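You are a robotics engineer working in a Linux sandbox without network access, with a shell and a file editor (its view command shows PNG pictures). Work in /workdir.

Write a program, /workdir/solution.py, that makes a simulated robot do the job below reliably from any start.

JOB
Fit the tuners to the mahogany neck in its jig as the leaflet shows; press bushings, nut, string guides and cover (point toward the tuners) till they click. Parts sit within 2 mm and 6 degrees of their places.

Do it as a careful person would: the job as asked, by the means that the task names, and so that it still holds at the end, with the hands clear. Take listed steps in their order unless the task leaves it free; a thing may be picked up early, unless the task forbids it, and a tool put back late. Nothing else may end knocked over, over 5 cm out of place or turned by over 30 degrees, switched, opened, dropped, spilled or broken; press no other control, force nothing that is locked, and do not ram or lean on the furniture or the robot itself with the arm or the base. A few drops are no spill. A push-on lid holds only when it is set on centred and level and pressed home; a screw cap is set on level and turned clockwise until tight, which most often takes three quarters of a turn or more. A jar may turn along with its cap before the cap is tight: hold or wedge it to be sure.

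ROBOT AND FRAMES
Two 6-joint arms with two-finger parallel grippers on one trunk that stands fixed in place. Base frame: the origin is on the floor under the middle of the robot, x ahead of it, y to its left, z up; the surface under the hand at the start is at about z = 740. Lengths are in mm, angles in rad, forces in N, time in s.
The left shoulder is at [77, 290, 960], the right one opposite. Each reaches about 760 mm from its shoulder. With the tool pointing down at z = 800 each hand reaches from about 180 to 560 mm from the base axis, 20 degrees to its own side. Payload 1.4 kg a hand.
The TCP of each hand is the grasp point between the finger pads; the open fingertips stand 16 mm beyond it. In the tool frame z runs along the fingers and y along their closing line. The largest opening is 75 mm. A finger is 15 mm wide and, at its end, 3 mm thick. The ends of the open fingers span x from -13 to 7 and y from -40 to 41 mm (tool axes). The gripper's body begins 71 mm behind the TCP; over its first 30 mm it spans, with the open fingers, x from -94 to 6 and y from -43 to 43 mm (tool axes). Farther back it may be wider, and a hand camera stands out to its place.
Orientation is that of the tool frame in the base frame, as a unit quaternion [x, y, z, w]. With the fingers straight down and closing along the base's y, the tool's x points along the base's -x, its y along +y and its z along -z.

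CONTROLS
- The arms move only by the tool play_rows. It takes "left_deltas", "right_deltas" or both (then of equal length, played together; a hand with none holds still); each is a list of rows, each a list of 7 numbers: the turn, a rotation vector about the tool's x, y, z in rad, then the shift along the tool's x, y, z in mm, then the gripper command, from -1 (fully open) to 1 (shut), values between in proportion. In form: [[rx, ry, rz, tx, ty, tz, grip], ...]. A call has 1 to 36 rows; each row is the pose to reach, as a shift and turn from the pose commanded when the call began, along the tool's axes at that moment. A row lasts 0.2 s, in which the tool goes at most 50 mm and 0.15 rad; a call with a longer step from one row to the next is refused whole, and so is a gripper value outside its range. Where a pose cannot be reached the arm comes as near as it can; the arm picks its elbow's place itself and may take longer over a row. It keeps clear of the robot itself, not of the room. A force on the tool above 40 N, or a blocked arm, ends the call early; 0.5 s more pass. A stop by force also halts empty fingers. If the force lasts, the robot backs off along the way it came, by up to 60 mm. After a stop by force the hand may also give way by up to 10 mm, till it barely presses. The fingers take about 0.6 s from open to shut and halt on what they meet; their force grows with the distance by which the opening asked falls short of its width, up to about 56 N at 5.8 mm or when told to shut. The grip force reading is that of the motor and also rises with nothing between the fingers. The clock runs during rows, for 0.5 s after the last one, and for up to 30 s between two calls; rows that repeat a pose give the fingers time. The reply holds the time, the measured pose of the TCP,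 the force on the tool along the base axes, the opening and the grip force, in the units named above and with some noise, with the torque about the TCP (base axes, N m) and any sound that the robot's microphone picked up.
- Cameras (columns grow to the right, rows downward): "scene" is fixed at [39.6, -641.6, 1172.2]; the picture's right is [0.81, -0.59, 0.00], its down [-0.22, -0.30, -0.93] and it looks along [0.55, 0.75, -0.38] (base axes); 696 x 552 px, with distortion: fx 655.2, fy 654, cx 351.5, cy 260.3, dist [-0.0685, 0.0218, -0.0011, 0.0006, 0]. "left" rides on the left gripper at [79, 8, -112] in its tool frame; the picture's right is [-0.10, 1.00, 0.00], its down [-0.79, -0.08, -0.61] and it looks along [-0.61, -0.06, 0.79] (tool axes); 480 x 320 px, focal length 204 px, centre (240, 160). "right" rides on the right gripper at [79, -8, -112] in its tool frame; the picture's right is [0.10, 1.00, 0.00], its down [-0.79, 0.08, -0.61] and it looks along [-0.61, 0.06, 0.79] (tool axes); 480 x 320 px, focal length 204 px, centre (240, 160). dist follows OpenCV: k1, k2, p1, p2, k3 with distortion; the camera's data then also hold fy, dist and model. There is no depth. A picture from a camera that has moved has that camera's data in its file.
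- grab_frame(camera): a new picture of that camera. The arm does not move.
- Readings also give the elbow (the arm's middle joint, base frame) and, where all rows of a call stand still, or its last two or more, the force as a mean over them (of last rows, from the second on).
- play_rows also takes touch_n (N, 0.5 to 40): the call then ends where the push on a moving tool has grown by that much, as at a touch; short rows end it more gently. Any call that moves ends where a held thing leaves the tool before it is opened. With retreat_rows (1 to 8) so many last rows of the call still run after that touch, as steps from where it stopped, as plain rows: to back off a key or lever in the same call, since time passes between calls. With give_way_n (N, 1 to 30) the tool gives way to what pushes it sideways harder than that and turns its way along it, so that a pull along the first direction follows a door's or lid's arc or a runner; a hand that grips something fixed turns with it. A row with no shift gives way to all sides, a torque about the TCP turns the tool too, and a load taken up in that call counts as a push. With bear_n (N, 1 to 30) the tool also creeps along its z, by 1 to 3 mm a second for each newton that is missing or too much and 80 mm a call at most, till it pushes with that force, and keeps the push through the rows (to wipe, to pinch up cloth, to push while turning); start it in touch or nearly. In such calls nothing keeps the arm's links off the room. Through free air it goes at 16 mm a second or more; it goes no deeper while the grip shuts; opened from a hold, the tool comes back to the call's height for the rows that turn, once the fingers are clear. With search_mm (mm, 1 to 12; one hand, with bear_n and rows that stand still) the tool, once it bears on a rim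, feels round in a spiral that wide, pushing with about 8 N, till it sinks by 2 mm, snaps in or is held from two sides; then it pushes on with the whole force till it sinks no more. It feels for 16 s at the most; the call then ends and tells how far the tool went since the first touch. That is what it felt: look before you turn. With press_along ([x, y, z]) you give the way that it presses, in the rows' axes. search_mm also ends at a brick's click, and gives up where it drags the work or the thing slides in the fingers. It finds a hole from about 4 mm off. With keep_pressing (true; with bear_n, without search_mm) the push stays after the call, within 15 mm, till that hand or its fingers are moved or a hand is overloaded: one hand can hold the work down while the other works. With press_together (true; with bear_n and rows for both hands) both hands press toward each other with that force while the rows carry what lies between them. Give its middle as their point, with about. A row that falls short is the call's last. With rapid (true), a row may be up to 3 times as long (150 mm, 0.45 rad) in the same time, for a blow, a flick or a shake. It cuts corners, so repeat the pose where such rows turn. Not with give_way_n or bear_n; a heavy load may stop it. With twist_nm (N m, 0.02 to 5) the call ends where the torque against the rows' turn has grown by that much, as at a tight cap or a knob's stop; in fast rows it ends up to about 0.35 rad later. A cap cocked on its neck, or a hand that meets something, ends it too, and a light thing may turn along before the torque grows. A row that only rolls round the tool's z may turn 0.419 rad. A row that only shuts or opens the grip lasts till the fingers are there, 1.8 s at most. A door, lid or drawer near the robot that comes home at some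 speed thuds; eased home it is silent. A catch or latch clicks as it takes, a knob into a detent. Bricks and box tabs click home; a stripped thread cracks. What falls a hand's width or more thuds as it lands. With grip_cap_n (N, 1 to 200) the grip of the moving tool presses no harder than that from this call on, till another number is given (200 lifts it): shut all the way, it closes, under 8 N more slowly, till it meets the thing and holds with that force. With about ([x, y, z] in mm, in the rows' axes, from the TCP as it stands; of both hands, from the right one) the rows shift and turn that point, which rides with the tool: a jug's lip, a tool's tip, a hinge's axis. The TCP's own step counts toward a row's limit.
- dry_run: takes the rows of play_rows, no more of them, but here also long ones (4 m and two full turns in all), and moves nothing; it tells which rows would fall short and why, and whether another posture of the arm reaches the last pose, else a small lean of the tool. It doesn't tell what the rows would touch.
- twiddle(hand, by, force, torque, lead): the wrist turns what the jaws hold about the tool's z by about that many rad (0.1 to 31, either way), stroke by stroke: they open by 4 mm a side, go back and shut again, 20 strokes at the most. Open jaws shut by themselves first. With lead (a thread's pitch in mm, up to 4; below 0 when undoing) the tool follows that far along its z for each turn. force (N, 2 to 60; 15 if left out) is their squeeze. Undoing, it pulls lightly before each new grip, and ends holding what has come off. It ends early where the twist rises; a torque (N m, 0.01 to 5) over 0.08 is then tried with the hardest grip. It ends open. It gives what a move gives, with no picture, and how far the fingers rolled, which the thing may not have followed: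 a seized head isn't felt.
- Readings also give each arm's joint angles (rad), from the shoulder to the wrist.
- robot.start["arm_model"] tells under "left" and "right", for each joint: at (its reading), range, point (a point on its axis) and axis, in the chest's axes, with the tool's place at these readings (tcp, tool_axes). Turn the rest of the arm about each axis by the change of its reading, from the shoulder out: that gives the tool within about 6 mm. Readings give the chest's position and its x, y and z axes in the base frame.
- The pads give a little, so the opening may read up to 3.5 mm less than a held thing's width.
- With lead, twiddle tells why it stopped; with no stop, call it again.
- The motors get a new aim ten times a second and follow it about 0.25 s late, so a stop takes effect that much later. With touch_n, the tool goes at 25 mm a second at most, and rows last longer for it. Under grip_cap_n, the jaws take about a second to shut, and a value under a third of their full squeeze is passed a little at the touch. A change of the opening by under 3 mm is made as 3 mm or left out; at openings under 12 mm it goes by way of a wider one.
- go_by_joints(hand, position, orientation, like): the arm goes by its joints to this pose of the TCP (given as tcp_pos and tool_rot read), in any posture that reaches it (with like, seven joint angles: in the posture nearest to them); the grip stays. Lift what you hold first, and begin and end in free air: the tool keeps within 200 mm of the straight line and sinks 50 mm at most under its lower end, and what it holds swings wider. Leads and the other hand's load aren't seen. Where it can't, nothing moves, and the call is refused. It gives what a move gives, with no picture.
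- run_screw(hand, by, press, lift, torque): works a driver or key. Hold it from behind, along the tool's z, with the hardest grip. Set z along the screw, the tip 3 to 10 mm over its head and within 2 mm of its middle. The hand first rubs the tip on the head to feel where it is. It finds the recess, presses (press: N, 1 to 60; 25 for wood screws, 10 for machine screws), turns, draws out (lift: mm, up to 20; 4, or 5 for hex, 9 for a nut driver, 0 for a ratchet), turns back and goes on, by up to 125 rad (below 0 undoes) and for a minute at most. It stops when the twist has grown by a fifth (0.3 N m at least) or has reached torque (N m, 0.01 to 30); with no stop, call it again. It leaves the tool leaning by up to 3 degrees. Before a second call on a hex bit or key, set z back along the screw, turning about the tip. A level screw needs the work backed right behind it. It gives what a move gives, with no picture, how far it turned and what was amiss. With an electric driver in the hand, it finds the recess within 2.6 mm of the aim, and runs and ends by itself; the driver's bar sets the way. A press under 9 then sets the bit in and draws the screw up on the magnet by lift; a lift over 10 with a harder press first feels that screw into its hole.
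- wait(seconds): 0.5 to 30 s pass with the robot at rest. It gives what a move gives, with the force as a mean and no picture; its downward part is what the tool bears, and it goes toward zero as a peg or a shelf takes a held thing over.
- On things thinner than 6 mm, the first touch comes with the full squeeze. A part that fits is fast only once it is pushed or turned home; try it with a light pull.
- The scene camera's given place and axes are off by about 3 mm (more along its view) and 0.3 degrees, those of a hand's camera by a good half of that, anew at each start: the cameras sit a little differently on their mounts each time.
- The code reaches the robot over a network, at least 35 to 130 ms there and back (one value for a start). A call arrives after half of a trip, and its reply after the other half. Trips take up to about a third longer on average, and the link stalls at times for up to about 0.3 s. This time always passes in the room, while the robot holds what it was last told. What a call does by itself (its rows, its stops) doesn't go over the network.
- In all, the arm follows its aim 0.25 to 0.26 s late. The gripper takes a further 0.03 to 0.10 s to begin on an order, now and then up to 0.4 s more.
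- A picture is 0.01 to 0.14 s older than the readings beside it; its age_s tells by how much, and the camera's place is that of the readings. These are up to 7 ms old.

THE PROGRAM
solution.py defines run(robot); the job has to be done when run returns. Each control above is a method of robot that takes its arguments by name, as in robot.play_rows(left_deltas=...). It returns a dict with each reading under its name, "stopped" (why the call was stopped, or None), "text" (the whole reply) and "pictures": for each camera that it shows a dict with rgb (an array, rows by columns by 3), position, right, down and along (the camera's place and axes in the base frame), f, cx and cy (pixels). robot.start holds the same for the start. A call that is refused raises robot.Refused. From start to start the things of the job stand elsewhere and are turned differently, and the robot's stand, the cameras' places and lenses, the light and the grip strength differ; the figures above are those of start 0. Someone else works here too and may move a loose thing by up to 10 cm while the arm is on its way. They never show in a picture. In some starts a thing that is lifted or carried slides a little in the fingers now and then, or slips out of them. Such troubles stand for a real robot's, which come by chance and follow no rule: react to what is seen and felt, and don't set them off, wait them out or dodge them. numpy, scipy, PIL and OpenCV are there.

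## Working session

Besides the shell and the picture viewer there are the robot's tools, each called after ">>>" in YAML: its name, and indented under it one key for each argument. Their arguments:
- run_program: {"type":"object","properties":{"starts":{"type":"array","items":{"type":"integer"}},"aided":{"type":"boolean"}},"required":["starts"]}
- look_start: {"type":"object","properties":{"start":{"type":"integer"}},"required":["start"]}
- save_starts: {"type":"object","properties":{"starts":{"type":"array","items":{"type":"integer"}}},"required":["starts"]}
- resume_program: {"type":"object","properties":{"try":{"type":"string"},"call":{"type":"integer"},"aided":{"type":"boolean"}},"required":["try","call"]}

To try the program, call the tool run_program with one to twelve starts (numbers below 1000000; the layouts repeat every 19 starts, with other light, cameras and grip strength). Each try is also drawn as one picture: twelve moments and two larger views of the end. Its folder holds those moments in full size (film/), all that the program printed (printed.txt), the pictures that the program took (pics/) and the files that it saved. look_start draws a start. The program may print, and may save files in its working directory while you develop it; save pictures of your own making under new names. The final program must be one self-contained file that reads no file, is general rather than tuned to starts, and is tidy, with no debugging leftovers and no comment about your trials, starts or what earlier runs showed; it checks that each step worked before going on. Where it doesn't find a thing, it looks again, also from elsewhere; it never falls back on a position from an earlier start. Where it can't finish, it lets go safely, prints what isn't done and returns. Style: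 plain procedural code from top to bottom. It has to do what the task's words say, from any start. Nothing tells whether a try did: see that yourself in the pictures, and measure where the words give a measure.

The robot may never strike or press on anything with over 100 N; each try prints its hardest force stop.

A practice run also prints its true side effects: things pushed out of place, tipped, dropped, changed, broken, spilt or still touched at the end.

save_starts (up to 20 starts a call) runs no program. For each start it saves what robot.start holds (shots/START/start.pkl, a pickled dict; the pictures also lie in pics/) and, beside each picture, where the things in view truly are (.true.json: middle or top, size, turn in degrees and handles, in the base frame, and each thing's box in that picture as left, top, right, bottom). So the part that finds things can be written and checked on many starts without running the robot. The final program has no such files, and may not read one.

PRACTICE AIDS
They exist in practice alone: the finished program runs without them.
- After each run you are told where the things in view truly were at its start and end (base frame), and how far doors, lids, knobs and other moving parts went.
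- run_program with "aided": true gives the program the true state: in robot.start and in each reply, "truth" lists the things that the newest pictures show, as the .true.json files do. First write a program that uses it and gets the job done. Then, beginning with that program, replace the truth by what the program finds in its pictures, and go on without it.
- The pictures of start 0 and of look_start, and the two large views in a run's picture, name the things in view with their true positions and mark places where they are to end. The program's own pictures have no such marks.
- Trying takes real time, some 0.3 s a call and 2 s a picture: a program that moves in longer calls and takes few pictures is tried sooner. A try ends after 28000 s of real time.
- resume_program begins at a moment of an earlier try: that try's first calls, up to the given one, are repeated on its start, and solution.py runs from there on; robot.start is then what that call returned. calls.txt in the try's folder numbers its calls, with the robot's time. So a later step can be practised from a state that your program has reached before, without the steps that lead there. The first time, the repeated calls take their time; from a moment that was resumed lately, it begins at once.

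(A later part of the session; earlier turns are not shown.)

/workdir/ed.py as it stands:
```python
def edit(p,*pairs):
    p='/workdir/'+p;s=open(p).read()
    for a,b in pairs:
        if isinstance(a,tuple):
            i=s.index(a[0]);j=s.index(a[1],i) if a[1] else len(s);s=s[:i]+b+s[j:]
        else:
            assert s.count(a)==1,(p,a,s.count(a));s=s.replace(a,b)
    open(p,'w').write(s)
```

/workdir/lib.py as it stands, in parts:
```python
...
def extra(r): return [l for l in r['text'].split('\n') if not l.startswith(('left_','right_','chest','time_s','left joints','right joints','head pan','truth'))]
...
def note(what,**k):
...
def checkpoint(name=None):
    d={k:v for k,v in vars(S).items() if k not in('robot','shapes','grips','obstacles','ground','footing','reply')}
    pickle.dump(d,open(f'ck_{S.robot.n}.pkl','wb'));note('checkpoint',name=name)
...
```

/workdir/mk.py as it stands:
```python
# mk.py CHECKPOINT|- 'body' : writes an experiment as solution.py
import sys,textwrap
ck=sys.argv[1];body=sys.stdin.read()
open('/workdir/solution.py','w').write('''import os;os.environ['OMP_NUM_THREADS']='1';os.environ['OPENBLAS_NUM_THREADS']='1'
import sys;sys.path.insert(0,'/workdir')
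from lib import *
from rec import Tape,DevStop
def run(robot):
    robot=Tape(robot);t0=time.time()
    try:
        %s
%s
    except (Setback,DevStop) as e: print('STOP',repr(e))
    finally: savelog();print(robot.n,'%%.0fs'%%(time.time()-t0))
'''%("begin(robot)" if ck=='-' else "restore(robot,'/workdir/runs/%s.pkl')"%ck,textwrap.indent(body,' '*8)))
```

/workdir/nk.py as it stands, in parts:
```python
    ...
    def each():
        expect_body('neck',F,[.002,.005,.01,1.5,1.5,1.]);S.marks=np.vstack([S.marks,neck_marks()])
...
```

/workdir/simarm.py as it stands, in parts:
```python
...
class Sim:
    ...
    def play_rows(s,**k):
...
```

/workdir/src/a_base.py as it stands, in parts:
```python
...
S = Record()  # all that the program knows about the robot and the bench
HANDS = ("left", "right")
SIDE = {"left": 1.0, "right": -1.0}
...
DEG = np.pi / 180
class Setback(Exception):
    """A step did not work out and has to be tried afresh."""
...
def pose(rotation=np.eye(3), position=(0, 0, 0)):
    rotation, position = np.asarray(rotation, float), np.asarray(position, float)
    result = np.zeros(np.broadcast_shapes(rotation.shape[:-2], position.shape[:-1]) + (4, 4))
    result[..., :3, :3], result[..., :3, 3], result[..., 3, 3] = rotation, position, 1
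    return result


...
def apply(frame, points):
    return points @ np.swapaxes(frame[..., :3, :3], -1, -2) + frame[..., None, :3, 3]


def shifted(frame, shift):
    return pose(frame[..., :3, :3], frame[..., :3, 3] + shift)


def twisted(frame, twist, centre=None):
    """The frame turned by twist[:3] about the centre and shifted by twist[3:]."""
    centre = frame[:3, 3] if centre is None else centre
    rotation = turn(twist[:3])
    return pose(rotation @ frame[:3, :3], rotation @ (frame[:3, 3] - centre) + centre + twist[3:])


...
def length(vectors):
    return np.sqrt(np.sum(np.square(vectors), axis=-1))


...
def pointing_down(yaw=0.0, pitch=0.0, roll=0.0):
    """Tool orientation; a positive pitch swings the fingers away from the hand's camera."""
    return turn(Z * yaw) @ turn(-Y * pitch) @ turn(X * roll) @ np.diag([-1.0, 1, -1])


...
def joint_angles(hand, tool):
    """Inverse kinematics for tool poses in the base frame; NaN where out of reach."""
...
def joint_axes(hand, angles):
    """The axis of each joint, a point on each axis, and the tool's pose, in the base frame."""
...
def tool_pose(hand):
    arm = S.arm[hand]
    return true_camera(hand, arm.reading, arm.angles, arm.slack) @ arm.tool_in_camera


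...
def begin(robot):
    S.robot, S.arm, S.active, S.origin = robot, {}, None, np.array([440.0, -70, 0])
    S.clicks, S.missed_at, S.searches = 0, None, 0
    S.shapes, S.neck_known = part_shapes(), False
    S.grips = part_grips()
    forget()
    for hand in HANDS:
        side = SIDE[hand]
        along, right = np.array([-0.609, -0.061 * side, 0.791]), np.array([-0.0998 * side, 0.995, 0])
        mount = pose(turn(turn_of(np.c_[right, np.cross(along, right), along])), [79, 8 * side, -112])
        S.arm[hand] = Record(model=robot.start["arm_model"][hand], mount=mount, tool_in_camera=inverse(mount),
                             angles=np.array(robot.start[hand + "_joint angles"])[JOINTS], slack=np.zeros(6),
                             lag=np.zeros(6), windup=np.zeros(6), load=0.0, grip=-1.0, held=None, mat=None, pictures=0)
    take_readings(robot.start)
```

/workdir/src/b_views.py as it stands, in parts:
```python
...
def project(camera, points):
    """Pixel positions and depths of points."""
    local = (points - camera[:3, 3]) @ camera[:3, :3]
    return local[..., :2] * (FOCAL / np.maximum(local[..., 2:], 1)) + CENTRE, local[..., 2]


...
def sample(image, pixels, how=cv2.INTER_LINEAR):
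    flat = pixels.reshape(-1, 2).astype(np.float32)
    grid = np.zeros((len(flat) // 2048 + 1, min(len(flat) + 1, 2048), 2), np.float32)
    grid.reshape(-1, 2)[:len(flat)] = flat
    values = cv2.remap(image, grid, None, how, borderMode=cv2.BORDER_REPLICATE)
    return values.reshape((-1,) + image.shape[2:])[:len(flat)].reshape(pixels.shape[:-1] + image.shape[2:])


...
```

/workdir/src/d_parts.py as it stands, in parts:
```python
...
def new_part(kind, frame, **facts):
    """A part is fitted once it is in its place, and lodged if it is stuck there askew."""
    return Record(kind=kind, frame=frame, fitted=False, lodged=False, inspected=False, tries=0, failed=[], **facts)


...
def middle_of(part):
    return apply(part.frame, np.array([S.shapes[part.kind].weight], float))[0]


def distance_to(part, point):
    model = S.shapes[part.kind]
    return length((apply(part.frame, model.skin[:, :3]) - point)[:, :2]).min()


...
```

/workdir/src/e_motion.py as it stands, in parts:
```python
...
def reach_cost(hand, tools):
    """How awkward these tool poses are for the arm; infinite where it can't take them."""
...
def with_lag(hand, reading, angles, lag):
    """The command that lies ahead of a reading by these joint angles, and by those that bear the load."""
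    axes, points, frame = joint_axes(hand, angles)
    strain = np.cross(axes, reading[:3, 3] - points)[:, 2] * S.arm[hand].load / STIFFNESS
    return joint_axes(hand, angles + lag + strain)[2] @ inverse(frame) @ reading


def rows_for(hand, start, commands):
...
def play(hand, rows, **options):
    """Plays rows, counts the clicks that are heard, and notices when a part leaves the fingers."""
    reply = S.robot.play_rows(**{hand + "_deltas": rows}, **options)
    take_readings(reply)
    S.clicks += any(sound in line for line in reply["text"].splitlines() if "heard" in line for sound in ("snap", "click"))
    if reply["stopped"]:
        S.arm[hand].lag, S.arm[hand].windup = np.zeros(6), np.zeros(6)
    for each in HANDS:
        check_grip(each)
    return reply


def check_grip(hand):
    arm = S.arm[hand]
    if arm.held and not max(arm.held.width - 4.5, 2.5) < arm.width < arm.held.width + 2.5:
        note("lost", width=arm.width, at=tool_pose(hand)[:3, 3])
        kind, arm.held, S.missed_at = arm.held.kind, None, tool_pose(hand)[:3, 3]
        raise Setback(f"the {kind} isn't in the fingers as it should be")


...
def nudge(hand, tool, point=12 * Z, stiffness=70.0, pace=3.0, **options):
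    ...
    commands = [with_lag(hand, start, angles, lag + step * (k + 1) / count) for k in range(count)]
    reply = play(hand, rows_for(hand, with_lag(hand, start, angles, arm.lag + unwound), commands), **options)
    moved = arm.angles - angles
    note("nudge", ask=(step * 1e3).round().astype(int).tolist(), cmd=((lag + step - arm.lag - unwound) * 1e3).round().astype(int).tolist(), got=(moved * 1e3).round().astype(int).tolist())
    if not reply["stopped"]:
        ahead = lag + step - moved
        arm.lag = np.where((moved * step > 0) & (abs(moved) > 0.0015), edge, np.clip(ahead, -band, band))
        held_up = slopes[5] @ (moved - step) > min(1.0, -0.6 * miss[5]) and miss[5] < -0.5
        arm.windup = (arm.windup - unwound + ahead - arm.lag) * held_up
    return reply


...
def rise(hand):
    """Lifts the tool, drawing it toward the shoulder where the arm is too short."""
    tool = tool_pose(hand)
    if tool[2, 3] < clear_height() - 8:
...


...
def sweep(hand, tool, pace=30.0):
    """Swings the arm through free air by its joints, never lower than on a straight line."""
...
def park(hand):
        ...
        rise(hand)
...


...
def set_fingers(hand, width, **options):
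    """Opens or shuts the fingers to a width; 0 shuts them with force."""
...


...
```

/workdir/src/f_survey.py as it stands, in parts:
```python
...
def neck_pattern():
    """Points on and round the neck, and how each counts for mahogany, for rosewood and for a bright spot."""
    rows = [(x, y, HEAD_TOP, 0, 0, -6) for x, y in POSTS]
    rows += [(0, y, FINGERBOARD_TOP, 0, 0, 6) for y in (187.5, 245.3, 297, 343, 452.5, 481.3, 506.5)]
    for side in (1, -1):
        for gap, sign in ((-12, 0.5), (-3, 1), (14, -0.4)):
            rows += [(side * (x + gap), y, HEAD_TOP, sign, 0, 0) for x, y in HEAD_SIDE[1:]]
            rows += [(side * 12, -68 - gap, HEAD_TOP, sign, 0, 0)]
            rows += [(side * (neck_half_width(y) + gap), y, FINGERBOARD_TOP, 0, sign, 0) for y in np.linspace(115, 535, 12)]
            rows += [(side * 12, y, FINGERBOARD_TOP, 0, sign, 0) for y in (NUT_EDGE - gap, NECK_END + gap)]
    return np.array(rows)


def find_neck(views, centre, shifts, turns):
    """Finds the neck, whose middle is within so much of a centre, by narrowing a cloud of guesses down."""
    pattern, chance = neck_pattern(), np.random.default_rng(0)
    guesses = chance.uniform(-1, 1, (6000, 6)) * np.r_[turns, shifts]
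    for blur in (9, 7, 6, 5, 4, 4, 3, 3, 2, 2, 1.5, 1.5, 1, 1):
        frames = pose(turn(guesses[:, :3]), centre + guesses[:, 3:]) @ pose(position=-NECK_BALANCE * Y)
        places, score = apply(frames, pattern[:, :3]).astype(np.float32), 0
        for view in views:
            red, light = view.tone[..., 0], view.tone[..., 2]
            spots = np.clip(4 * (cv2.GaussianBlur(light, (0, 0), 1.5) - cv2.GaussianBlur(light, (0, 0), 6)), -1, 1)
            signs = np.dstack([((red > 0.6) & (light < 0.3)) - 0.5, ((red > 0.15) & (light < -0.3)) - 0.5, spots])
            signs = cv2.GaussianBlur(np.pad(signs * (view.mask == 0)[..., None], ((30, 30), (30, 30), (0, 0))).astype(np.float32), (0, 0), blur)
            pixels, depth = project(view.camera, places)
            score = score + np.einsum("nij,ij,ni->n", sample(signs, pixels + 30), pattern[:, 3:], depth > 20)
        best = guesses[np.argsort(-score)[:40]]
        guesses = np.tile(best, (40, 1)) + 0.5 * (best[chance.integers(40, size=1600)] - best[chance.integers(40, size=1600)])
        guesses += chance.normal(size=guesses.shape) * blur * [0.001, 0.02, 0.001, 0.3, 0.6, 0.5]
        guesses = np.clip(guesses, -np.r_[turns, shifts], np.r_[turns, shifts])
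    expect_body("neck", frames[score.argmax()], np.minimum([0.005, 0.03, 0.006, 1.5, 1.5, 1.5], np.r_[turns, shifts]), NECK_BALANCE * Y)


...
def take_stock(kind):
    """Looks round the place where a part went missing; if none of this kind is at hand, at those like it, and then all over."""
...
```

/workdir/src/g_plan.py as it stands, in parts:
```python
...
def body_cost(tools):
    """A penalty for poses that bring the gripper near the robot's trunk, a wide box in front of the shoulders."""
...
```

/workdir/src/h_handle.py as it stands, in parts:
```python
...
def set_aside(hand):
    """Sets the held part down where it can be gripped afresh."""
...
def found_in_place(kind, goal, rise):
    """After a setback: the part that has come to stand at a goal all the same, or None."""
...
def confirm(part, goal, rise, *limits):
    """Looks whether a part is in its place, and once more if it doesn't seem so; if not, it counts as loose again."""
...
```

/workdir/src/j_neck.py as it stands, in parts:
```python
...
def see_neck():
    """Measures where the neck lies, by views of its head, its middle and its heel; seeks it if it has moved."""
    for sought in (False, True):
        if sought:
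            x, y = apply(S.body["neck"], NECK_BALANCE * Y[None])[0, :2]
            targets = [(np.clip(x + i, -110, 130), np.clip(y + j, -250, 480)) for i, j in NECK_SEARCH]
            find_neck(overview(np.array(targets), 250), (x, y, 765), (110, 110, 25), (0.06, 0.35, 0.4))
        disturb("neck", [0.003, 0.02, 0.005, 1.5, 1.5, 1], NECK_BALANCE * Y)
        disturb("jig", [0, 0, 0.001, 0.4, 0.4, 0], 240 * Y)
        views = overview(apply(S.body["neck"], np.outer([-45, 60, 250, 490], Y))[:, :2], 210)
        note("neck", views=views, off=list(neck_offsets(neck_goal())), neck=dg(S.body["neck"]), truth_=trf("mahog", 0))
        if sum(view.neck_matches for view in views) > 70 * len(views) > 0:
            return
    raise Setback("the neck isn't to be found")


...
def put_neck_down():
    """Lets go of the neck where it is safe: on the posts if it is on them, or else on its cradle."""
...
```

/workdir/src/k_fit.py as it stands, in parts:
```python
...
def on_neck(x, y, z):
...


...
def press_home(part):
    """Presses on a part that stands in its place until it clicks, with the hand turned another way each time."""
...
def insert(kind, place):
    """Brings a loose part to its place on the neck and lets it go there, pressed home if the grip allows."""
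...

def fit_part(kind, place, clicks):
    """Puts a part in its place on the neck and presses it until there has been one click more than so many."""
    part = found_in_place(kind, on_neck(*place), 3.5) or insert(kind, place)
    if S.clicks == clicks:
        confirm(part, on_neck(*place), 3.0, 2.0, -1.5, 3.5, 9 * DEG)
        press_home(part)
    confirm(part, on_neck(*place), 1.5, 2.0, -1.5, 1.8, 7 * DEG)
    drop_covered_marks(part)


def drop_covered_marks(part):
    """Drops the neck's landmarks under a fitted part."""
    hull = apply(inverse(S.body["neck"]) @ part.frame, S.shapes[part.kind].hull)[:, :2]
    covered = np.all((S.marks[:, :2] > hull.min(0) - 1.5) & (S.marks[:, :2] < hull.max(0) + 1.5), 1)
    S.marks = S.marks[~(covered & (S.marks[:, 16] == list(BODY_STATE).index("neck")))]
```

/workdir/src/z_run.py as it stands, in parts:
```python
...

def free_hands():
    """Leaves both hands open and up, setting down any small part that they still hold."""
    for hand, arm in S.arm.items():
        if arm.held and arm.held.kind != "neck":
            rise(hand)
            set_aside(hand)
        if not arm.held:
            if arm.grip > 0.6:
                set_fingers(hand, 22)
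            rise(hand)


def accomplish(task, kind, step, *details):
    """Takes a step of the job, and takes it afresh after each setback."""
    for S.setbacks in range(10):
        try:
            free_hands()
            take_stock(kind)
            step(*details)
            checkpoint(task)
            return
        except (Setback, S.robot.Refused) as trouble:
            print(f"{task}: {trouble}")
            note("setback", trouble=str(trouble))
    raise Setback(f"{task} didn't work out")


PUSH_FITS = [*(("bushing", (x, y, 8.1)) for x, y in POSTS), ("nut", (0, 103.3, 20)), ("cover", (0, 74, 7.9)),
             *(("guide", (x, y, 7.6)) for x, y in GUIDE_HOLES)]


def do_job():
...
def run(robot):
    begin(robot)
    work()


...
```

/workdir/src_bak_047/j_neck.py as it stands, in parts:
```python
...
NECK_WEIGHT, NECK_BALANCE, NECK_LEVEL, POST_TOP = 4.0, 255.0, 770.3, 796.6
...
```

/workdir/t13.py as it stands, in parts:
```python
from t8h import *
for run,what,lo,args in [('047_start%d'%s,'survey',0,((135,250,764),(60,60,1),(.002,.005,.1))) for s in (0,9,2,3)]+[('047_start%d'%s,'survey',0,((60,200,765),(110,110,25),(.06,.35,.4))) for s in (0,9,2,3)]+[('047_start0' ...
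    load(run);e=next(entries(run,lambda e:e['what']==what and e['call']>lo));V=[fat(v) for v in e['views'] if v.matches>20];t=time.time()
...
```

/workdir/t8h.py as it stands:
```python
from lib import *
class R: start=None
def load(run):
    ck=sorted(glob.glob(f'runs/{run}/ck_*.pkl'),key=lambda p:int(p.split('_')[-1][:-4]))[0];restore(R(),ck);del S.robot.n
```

View /workdir/v/a.png

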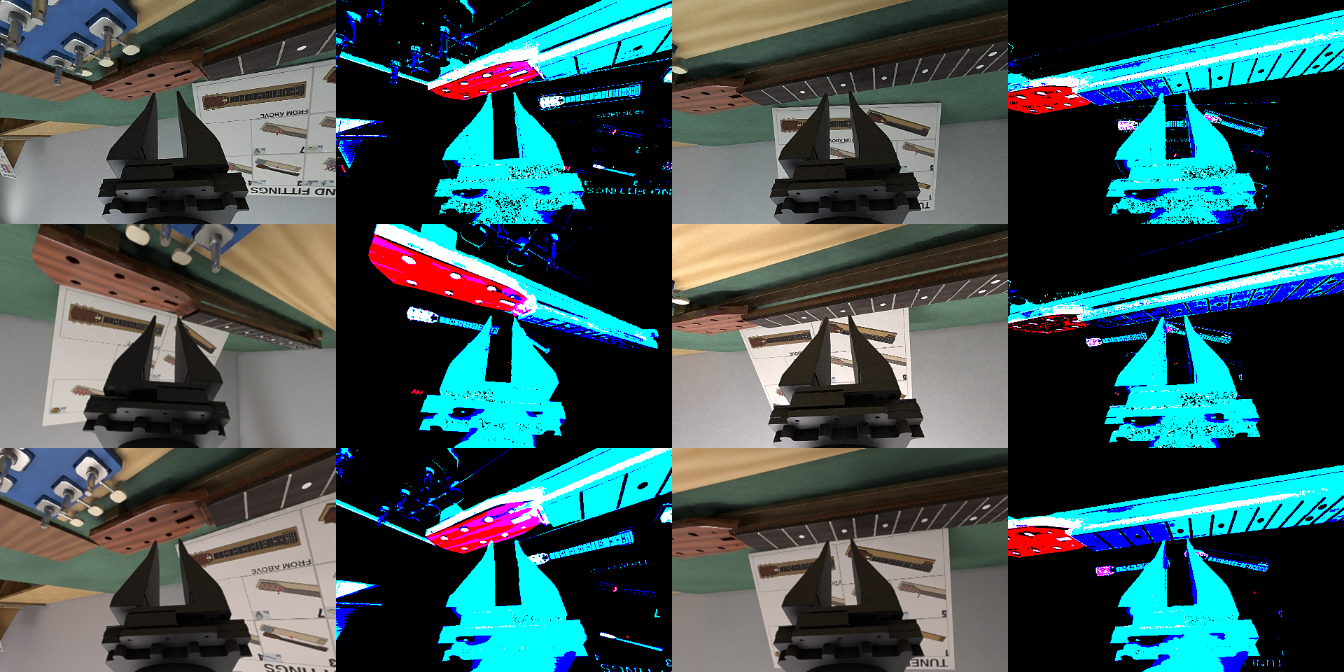

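```bash
cd /workdir && python - <<'E'
from ed import edit
edit('src/f_survey.py',("""((-12, 0.5), (-3, 1), (14, -0.4))""","""((-12, 0.5), (-4, 1), (4, -0.7), (12, -0.4))"""),
("""            red, light = view.tone[..., 0], view.tone[..., 2]
            spots = np.clip(4 * (cv2.GaussianBlur(light, (0, 0), 1.5) - cv2.GaussianBlur(light, (0, 0), 6)), -1, 1)
            signs = np.dstack([((red > 0.6) & (light < 0.3)) - 0.5, ((red > 0.15) & (light < -0.3)) - 0.5, spots])
            signs = cv2.GaussianBlur(np.pad(signs * (view.mask == 0)[..., None], ((30, 30), (30, 30), (0, 0))).astype(np.float32), (0, 0), blur)
            pixels, depth = project(view.camera, places)
            score = score + np.einsum("nij,ij,ni->n", sample(signs, pixels + 30), pattern[:, 3:], depth > 20)
""","""            pixels, depth = project(view.camera, places)
            score = score + np.einsum("nij,ij,ni->n", sample(cv2.GaussianBlur(sign, (0, 0), blur), pixels + 20), pattern[:, 3:], depth > 20)
"""),("        for view in views:\n            pixels","        for view, sign in zip(views, signs):\n            pixels"),
("    pattern, chance = neck_pattern(), np.random.default_rng(0)\n","    pattern, signs, chance = neck_pattern(), [neck_signs(view) for view in views], np.random.default_rng(0)\n"),
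("def find_neck(views,",'''def neck_signs(view):
    """Where a picture shows mahogany, rosewood and bright spots, with a blank margin round it."""
    tone = cv2.GaussianBlur(view.tone, (0, 0), 1.2)
    woods = [np.exp(-np.sum(((tone - mean) / [0.08, 0.06, 0.8]) ** 2, -1) / 2) - 0.25 for mean in ((0.65, 0, -0.2), (0.34, 0.12, -0.45))]
    spots = np.clip(3 * (tone[..., 2] - cv2.GaussianBlur(tone[..., 2], (0, 0), 6)), -1, 1)
    return np.pad(np.dstack([*woods, spots]) * (view.mask == 0)[..., None], ((20, 20), (20, 20), (0, 0))).astype(np.float32)


def find_neck(views,'''),("0, 0, -6) for","0, 0, -3) for"),("0, 0, 6) for","0, 0, 3) for"))
E
python t13.py
```

```text
047_start0 16 [0.11 0.29 0.75] [113.79 227.02 776.9 ] was [113.94 226.59 777.  ] ([605.0, 210.0, 777.0], -89.0, 0) 7.6s
047_start9 16 [0.06 0.29 0.43] [119.96 226.94 776.87] was [119.94 226.59 777.  ] ([661.0, 160.0, 777.0], -90.0, 0) 7.3s
047_start2 15 [0.02 0.29 1.2 ] [141.03 220.76 776.69] was [141.87 220.56 777.  ] ([483.0, 54.0, 777.0], -89.0, 0) 7.4s
047_start3 15 [-0.01  0.29 -1.6 ] [121.44 246.44 777.57] was [122.19 246.52 777.  ] ([564.0, 230.0, 777.0], -92.0, 0) 7.0s
047_start0 16 [0.08 1.75 0.72] [113.13 226.72 776.95] was [113.94 226.59 777.  ] ([605.0, 210.0, 777.0], -89.0, 0) 7.5s
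047_start9 16 [0.08 0.87 0.39] [120.05 227.15 776.86] was [119.94 226.59 777.  ] ([661.0, 160.0, 777.0], -90.0, 0) 7.7s
047_start2 15 [0.   2.05 1.26] [140.48 220.77 776.72] was [141.87 220.56 777.  ] ([483.0, 54.0, 777.0], -89.0, 0) 7.7s
047_start3 15 [ -2.28   2.83 -22.14] [163.81 195.86 767.39] was [122.19 246.52 777.  ] ([564.0, 230.0, 777.0], -92.0, 0) 7.6s
047_start0 15 [ -1.4  -18.89   2.97] [-74.67 158.85 768.11] was [  0.92 237.56 783.76] ([417.0, 142.0, 768.0], -87.0, 19) 8.1s
047_start9 4 [  1.05 -20.05  -7.45] [-40.31 235.88 778.3 ] was [  7.59 236.6  787.9 ] ([501.0, 167.0, 779.0], -97.0, 21) 2.4s
```

```bash
cd /workdir && python - <<'E'
from ed import edit
edit('src/f_survey.py',("    guesses = chance.uniform(-1, 1, (6000, 6)) * np.r_[turns, shifts]\n","    guesses = np.c_[chance.triangular(-1, 0, 1, (16000, 3)) * turns, chance.uniform(-1, 1, (16000, 3)) * shifts]\n"),
("default_rng(0)","default_rng(S.setbacks)"),("for blur in (9, 7, 6, 5, 4, 4, 3, 3, 2, 2, 1.5, 1.5, 1, 1):","for blur in (12, 10, 8, 6, 5, 4, 4, 3, 3, 2, 2, 1.5, 1.5, 1, 1):"))
edit('src/j_neck.py',("    for sought in (False, True):\n","    known = S.body[\"neck\"]\n    for sought in (False, True):\n"),
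('x, y = apply(S.body["neck"], NECK_BALANCE','x, y = apply(known, NECK_BALANCE'),("(0.06, 0.35, 0.4)","(0.07, 0.5, 0.5)"),
("""    raise Setback("the neck isn't to be found")""","""    S.body["neck"] = known\n    raise Setback("the neck isn't to be found")"""))
edit('src/e_motion.py',("""    reply = S.robot.play_rows(**{hand + "_deltas": rows}, **options)
""","""    steps = np.vstack([np.r_[np.zeros(6), rows[0][6]], rows])
    splits = np.maximum(length(np.diff(steps[:, :3], axis=0)) / 0.14, length(np.diff(steps[:, 3:6], axis=0)) / 45).astype(int) + 1
    rows = np.vstack([np.linspace(before, row, count + 1)[1:] for before, row, count in zip(steps, steps[1:], splits)])[:36]
    reply = S.robot.play_rows(**{hand + "_deltas": rows.tolist()}, **options)
"""),
("        kind, arm.held, S.missed_at = arm.held.kind, None, tool_pose(hand)[:3, 3]\n","        kind, arm.held, arm.load = arm.held.kind, None, 0.0\n        S.missed_at = None if kind == \"neck\" else tool_pose(hand)[:3, 3]\n"),
("        arm.windup = (arm.windup - unwound + ahead - arm.lag) * held_up\n","        arm.windup = np.clip(arm.windup - unwound + ahead - arm.lag, -0.05, 0.05) * held_up\n"))
edit('src/z_run.py',(('def free_hands():','PUSH_FITS'),'''def free_hands():
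    """Leaves both hands open and up, setting down what they still hold."""
    for hand, arm in S.arm.items():
        if arm.held and arm.held.kind == "neck":
            put_neck_down()
        elif arm.held:
            rise(hand)
            set_aside(hand)
        if arm.grip > 0.6:
            set_fingers(hand, 22)
        rise(hand)


def accomplish(task, kind, step, *details):
    """Takes a step of the job, and takes it afresh after each setback."""
    outer = S.setbacks
    for S.setbacks in range(14):
        try:
            free_hands()
            take_stock(kind)
            step(*details)
            S.setbacks = outer
            checkpoint(task)
            return
        except (Setback, S.robot.Refused) as trouble:
            print(f"{task}: {trouble}")
            note("setback", trouble=str(trouble))
    raise Setback(f"{task} didn't work out")


'''))
edit('src/a_base.py',("S.clicks, S.missed_at, S.searches = 0, None, 0","S.clicks, S.missed_at, S.searches, S.setbacks = 0, None, 0, 0"))
edit('src/k_fit.py',(('def fit_part(','def drop_covered_marks'),'''def fit_part(kind, place, clicks):
    """Puts a part in its place on the neck and presses it until there has been one click more than so many.

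    A part that has clicked is fast in the neck and is not touched again.
    """
    if S.clicks == clicks:
        part = found_in_place(kind, on_neck(*place), 3.5) or insert(kind, place)
    if S.clicks == clicks:
        confirm(part, on_neck(*place), 3.0, 2.2, -1.5, 4.5, 10 * DEG)
        press_home(part)
    part = new_part(kind, on_neck(*place), edges=1.0)
    part.fitted = True
    S.parts = [each for each in S.parts if each.fitted or distance_to(part, middle_of(each)) > 2.5] + [part]
    drop_covered_marks(part)


'''))
E
sed -n '/^def new_part/,/^def identify/p;/^def distance_to/,/^def find_parts/p' src/d_parts.py; sed -i 's/(.06,.35,.4)/(.07,.5,.5)/g' t13.py; python t13.py | tail -6 | cut -c1-120
cat > exp_body.txt <<'E'
rng=np.random.default_rng(int(robot.start['right_tcp_pos'][0]*10));out=[]
for hand in HANDS: 
    S.active=hand;park(hand)
for hand in HANDS:
    sweep(hand,pose(pointing_down(0),(330,250*SIDE[hand],880)-S.origin));arm=S.arm[hand];n=0
    while n<190:
        T=pose(pointing_down(rng.uniform(-np.pi,np.pi),0),(rng.uniform(150,300),rng.uniform(-150,520)*SIDE[hand],rng.uniform(745,880)))
        T=twisted(T,np.r_[rng.normal(size=2)*.4,0,0,0,0]);B=shifted(T,-S.origin)[None]
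        if not reach_cost(hand,B)[0]<3 or not (.01<body_cost(B)[0]<20 or (body_cost(B)[0]<20 and rng.random()<.25)): continue
        end=joint_angles(hand,T);way=np.array([joint_axes(hand,a)[2] for a in np.linspace(arm.angles,end,6)[1:-1]])
        start=with_lag(hand,arm.reading,arm.angles,arm.lag)
        r=robot.dry_run(**{hand+'_deltas':rows_for(hand,start,[*way,T])});n+=1
        out.append((hand,T,way,extra(r)))
    park(hand)
pickle.dump(out,open('body.pkl','wb'))
E
python mk.py - < exp_body.txt; sed -i 's/    try:\n        begin/&/' solution.py; sed -i 's/^        begin(robot)/        begin(robot);S.parts=[]/' solution.py
```

```text
def new_part(kind, frame, **facts):
    """A part is fitted once it is in its place, and lodged if it is stuck there askew."""
    return Record(kind=kind, frame=frame, fitted=False, lodged=False, inspected=False, tries=0, failed=[], **facts)


def identify(kinds, views, spot):
def distance_to(part, point):
    model = S.shapes[part.kind]
    return length((apply(part.frame, model.skin[:, :3]) - point)[:, :2]).min()


def find_parts(views, area, kinds=None, known=()):
047_start0 16 [-1.95  0.46 -2.87] [127.06 226.52 769.  ] was [113.94 226.59 777.  ] ([605.0, 210.0, 777.0], -89.0, 0) 11
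047_start9 16 [-1.81 -0.32 -2.93] [133.68 227.03 769.5 ] was [119.94 226.59 777.  ] ([661.0, 160.0, 777.0], -90.0, 0) 11
047_start2 15 [-0.    1.9   1.21] [141.15 220.77 776.39] was [141.87 220.56 777.  ] ([483.0, 54.0, 777.0], -89.0, 0) 11.
047_start3 15 [ -2.65   2.   -22.2 ] [163.62 196.31 767.25] was [122.19 246.52 777.  ] ([564.0, 230.0, 777.0], -92.0, 0)
047_start0 15 [ -1.36 -18.57   3.02] [-74.43 158.71 768.3 ] was [  0.92 237.56 783.76] ([417.0, 142.0, 768.0], -87.0, 19
047_start9 4 [  1.1  -20.48  -7.56] [-40.46 236.01 778.16] was [  7.59 236.6  787.9 ] ([501.0, 167.0, 779.0], -97.0, 21)
```

>>> run_program:
  starts: [2,21,40]
  aided: true

```text
start 2: the program ran to its end; ended at 46 s after 386 calls; force stops 0; side effects: none; picture: runs/048_start2/film.png
truly, at the start (base frame, mm): mahogany neck middle [483.0, 54.0, 777.0], turned -89.0 degrees; bass side tuner middle [189.0, -406.0, 761.0], turned 96.0 degrees; bass side tuner middle [268.0, -287.0, 767.0], turned -23.0 degrees; bass side tuner middle [509.0, -311.0, 758.0], turned -26.0 degrees; treble side tuner middle [252.0, -386.0, 767.0], turned -178.0 degrees; treble side tuner middle [345.0, -394.0, 767.0], turned 90.0 degrees; treble side tuner middle [463.0, -431.0, 767.0], turned -159.0 degrees; tuner bushing middle [246.0, 16.0, 744.0], turned -74.0 degrees; tuner bushing middle [247.0, -118.0, 744.0], turned 151.0 degrees; tuner bushing middle [229.0, 106.0, 753.0], turned 141.0 degrees; tuner bushing middle [182.0, -117.0, 746.0], turned 107.0 degrees; tuner bushing middle [212.0, -167.0, 753.0], turned -90.0 degrees; tuner bushing middle [179.0, -181.0, 744.0], turned -90.0 degrees; bone nut middle [214.0, 244.0, 751.0], turned 86.0 degrees; truss rod cover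 middle [176.0, 192.0, 746.0], turned -119.0 degrees; string guide middle [243.0, 180.0, 744.0], turned 127.0 degrees
truly, at the end (base frame, mm): mahogany neck middle [483.0, 54.0, 777.0], turned -89.0 degrees; bass side tuner middle [268.0, -287.0, 767.0], turned -23.0 degrees; bass side tuner middle [509.0, -311.0, 758.0], turned -26.0 degrees; treble side tuner middle [252.0, -386.0, 767.0], turned -178.0 degrees; treble side tuner middle [345.0, -394.0, 767.0], turned 90.0 degrees; treble side tuner middle [463.0, -431.0, 767.0], turned -159.0 degrees; tuner bushing middle [246.0, 16.0, 744.0], turned -74.0 degrees; tuner bushing middle [247.0, -118.0, 744.0], turned 151.0 degrees; tuner bushing middle [229.0, 106.0, 753.0], turned 141.0 degrees; tuner bushing middle [182.0, -117.0, 746.0], turned 107.0 degrees; tuner bushing middle [212.0, -167.0, 753.0], turned -90.0 degrees; tuner bushing middle [179.0, -181.0, 744.0], turned -90.0 degrees; bone nut middle [214.0, 244.0, 751.0], turned 86.0 degrees; string guide middle [243.0, 180.0, 744.0], turned 127.0 degrees; string guide middle [244.0, 64.0, 744.0], turned -90.0 degrees; tuner board middle [345.0, -355.0, 744.0], turned -90.0 degrees
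386 52s

start 21: the program ran to its end; ended at 61 s after 386 calls; force stops 0; side effects: none; picture: runs/048_start21/film.png
truly, at the start (base frame, mm): mahogany neck middle [483.0, 54.0, 777.0], turned -89.0 degrees; bass side tuner middle [189.0, -406.0, 761.0], turned 96.0 degrees; bass side tuner middle [268.0, -287.0, 767.0], turned -23.0 degrees; bass side tuner middle [509.0, -311.0, 758.0], turned -26.0 degrees; treble side tuner middle [252.0, -386.0, 767.0], turned -178.0 degrees; treble side tuner middle [345.0, -394.0, 767.0], turned 90.0 degrees; treble side tuner middle [463.0, -431.0, 767.0], turned -159.0 degrees; tuner bushing middle [246.0, 16.0, 744.0], turned -74.0 degrees; tuner bushing middle [247.0, -118.0, 744.0], turned 151.0 degrees; tuner bushing middle [229.0, 106.0, 753.0], turned 141.0 degrees; tuner bushing middle [182.0, -117.0, 746.0], turned 107.0 degrees; tuner bushing middle [212.0, -167.0, 753.0], turned -90.0 degrees; tuner bushing middle [179.0, -181.0, 744.0], turned -90.0 degrees; bone nut middle [214.0, 244.0, 751.0], turned 86.0 degrees; truss rod cover middle [176.0, 192.0, 746.0], turned -119.0 degrees; string guide middle [243.0, 180.0, 744.0], turned 127.0 degrees
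truly, at the end (base frame, mm): mahogany neck middle [483.0, 54.0, 777.0], turned -89.0 degrees; bass side tuner middle [189.0, -406.0, 761.0], turned 96.0 degrees; bass side tuner middle [268.0, -287.0, 767.0], turned -23.0 degrees; bass side tuner middle [509.0, -311.0, 758.0], turned -26.0 degrees; treble side tuner middle [252.0, -386.0, 767.0], turned -178.0 degrees; treble side tuner middle [345.0, -394.0, 767.0], turned 90.0 degrees; treble side tuner middle [463.0, -431.0, 767.0], turned -159.0 degrees; tuner bushing middle [246.0, 16.0, 744.0], turned -74.0 degrees; tuner bushing middle [247.0, -118.0, 744.0], turned 151.0 degrees; tuner bushing middle [229.0, 106.0, 753.0], turned 141.0 degrees; tuner bushing middle [182.0, -117.0, 746.0], turned 107.0 degrees; tuner bushing middle [212.0, -167.0, 753.0], turned -90.0 degrees; tuner bushing middle [179.0, -181.0, 744.0], turned -90.0 degrees; bone nut middle [214.0, 244.0, 751.0], turned 86.0 degrees; string guide middle [243.0, 180.0, 744.0], turned 127.0 degrees; string guide middle [244.0, 64.0, 744.0], turned -90.0 degrees
386 58s

start 40: the program ran to its end; ended at 41 s after 386 calls; force stops 0; side effects: none; picture: runs/048_start40/film.png
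truly, at the start (base frame, mm): mahogany neck middle [483.0, 54.0, 777.0], turned -89.0 degrees; bass side tuner middle [189.0, -406.0, 761.0], turned 96.0 degrees; bass side tuner middle [268.0, -287.0, 767.0], turned -23.0 degrees; bass side tuner middle [509.0, -311.0, 758.0], turned -26.0 degrees; treble side tuner middle [252.0, -386.0, 767.0], turned -178.0 degrees; treble side tuner middle [345.0, -394.0, 767.0], turned 90.0 degrees; treble side tuner middle [463.0, -431.0, 767.0], turned -159.0 degrees; tuner bushing middle [246.0, 16.0, 744.0], turned -74.0 degrees; tuner bushing middle [247.0, -118.0, 744.0], turned 151.0 degrees; tuner bushing middle [229.0, 106.0, 753.0], turned 141.0 degrees; tuner bushing middle [182.0, -117.0, 746.0], turned 107.0 degrees; tuner bushing middle [212.0, -167.0, 753.0], turned -90.0 degrees; tuner bushing middle [179.0, -181.0, 744.0], turned -90.0 degrees; bone nut middle [214.0, 244.0, 751.0], turned 86.0 degrees; truss rod cover middle [176.0, 192.0, 746.0], turned -119.0 degrees; string guide middle [243.0, 180.0, 744.0], turned 127.0 degrees
truly, at the end (base frame, mm): mahogany neck middle [483.0, 54.0, 777.0], turned -89.0 degrees; bass side tuner middle [189.0, -406.0, 761.0], turned 96.0 degrees; bass side tuner middle [268.0, -287.0, 767.0], turned -23.0 degrees; bass side tuner middle [509.0, -311.0, 758.0], turned -26.0 degrees; treble side tuner middle [252.0, -386.0, 767.0], turned -178.0 degrees; treble side tuner middle [345.0, -394.0, 767.0], turned 90.0 degrees; treble side tuner middle [463.0, -431.0, 767.0], turned -159.0 degrees; tuner bushing middle [246.0, 16.0, 744.0], turned -74.0 degrees; tuner bushing middle [247.0, -118.0, 744.0], turned 151.0 degrees; tuner bushing middle [229.0, 106.0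, 753.0], turned 141.0 degrees; tuner bushing middle [182.0, -117.0, 746.0], turned 107.0 degrees; tuner bushing middle [212.0, -167.0, 753.0], turned -90.0 degrees; tuner bushing middle [179.0, -181.0, 744.0], turned -90.0 degrees; bone nut middle [214.0, 244.0, 751.0], turned 86.0 degrees; truss rod cover middle [176.0, 192.0, 746.0], turned -119.0 degrees; string guide middle [243.0, 180.0, 744.0], turned 127.0 degrees
386 53s
```

```bash
cd /workdir && ls && wc -l src/*.py
```

```text
__pycache__
ba0.py
ba1.py
ba2.pkl
ba2.py
ba3.pkl
ba3.py
crops.py
dev.py
dims.py
ed.py
exp_body.txt
exp_tuner.py
fing.py
fnd.py
km.pkl
km.py
km2.py
lib.py
mk.py
mont.py
nk.py
pics
plot.py
rec.py
runs
shots
show.py
simarm.py
solution.py
src
src_bak_044
src_bak_047
start0
t.py
t10.py
t11.py
t12.py
t13.py
t14.py
t2.py
t3.py
t4.py
t5.py
t6.py
t7.py
t8.py
t8h.py
t9.py
util.py
v
   217 src/a_base.py
   135 src/b_views.py
   195 src/c_bench.py
   452 src/d_parts.py
   286 src/e_motion.py
   163 src/f_survey.py
   268 src/g_plan.py
   321 src/h_handle.py
    47 src/i_job.py
   180 src/j_neck.py
   115 src/k_fit.py
    66 src/z_run.py
  2445 total
```

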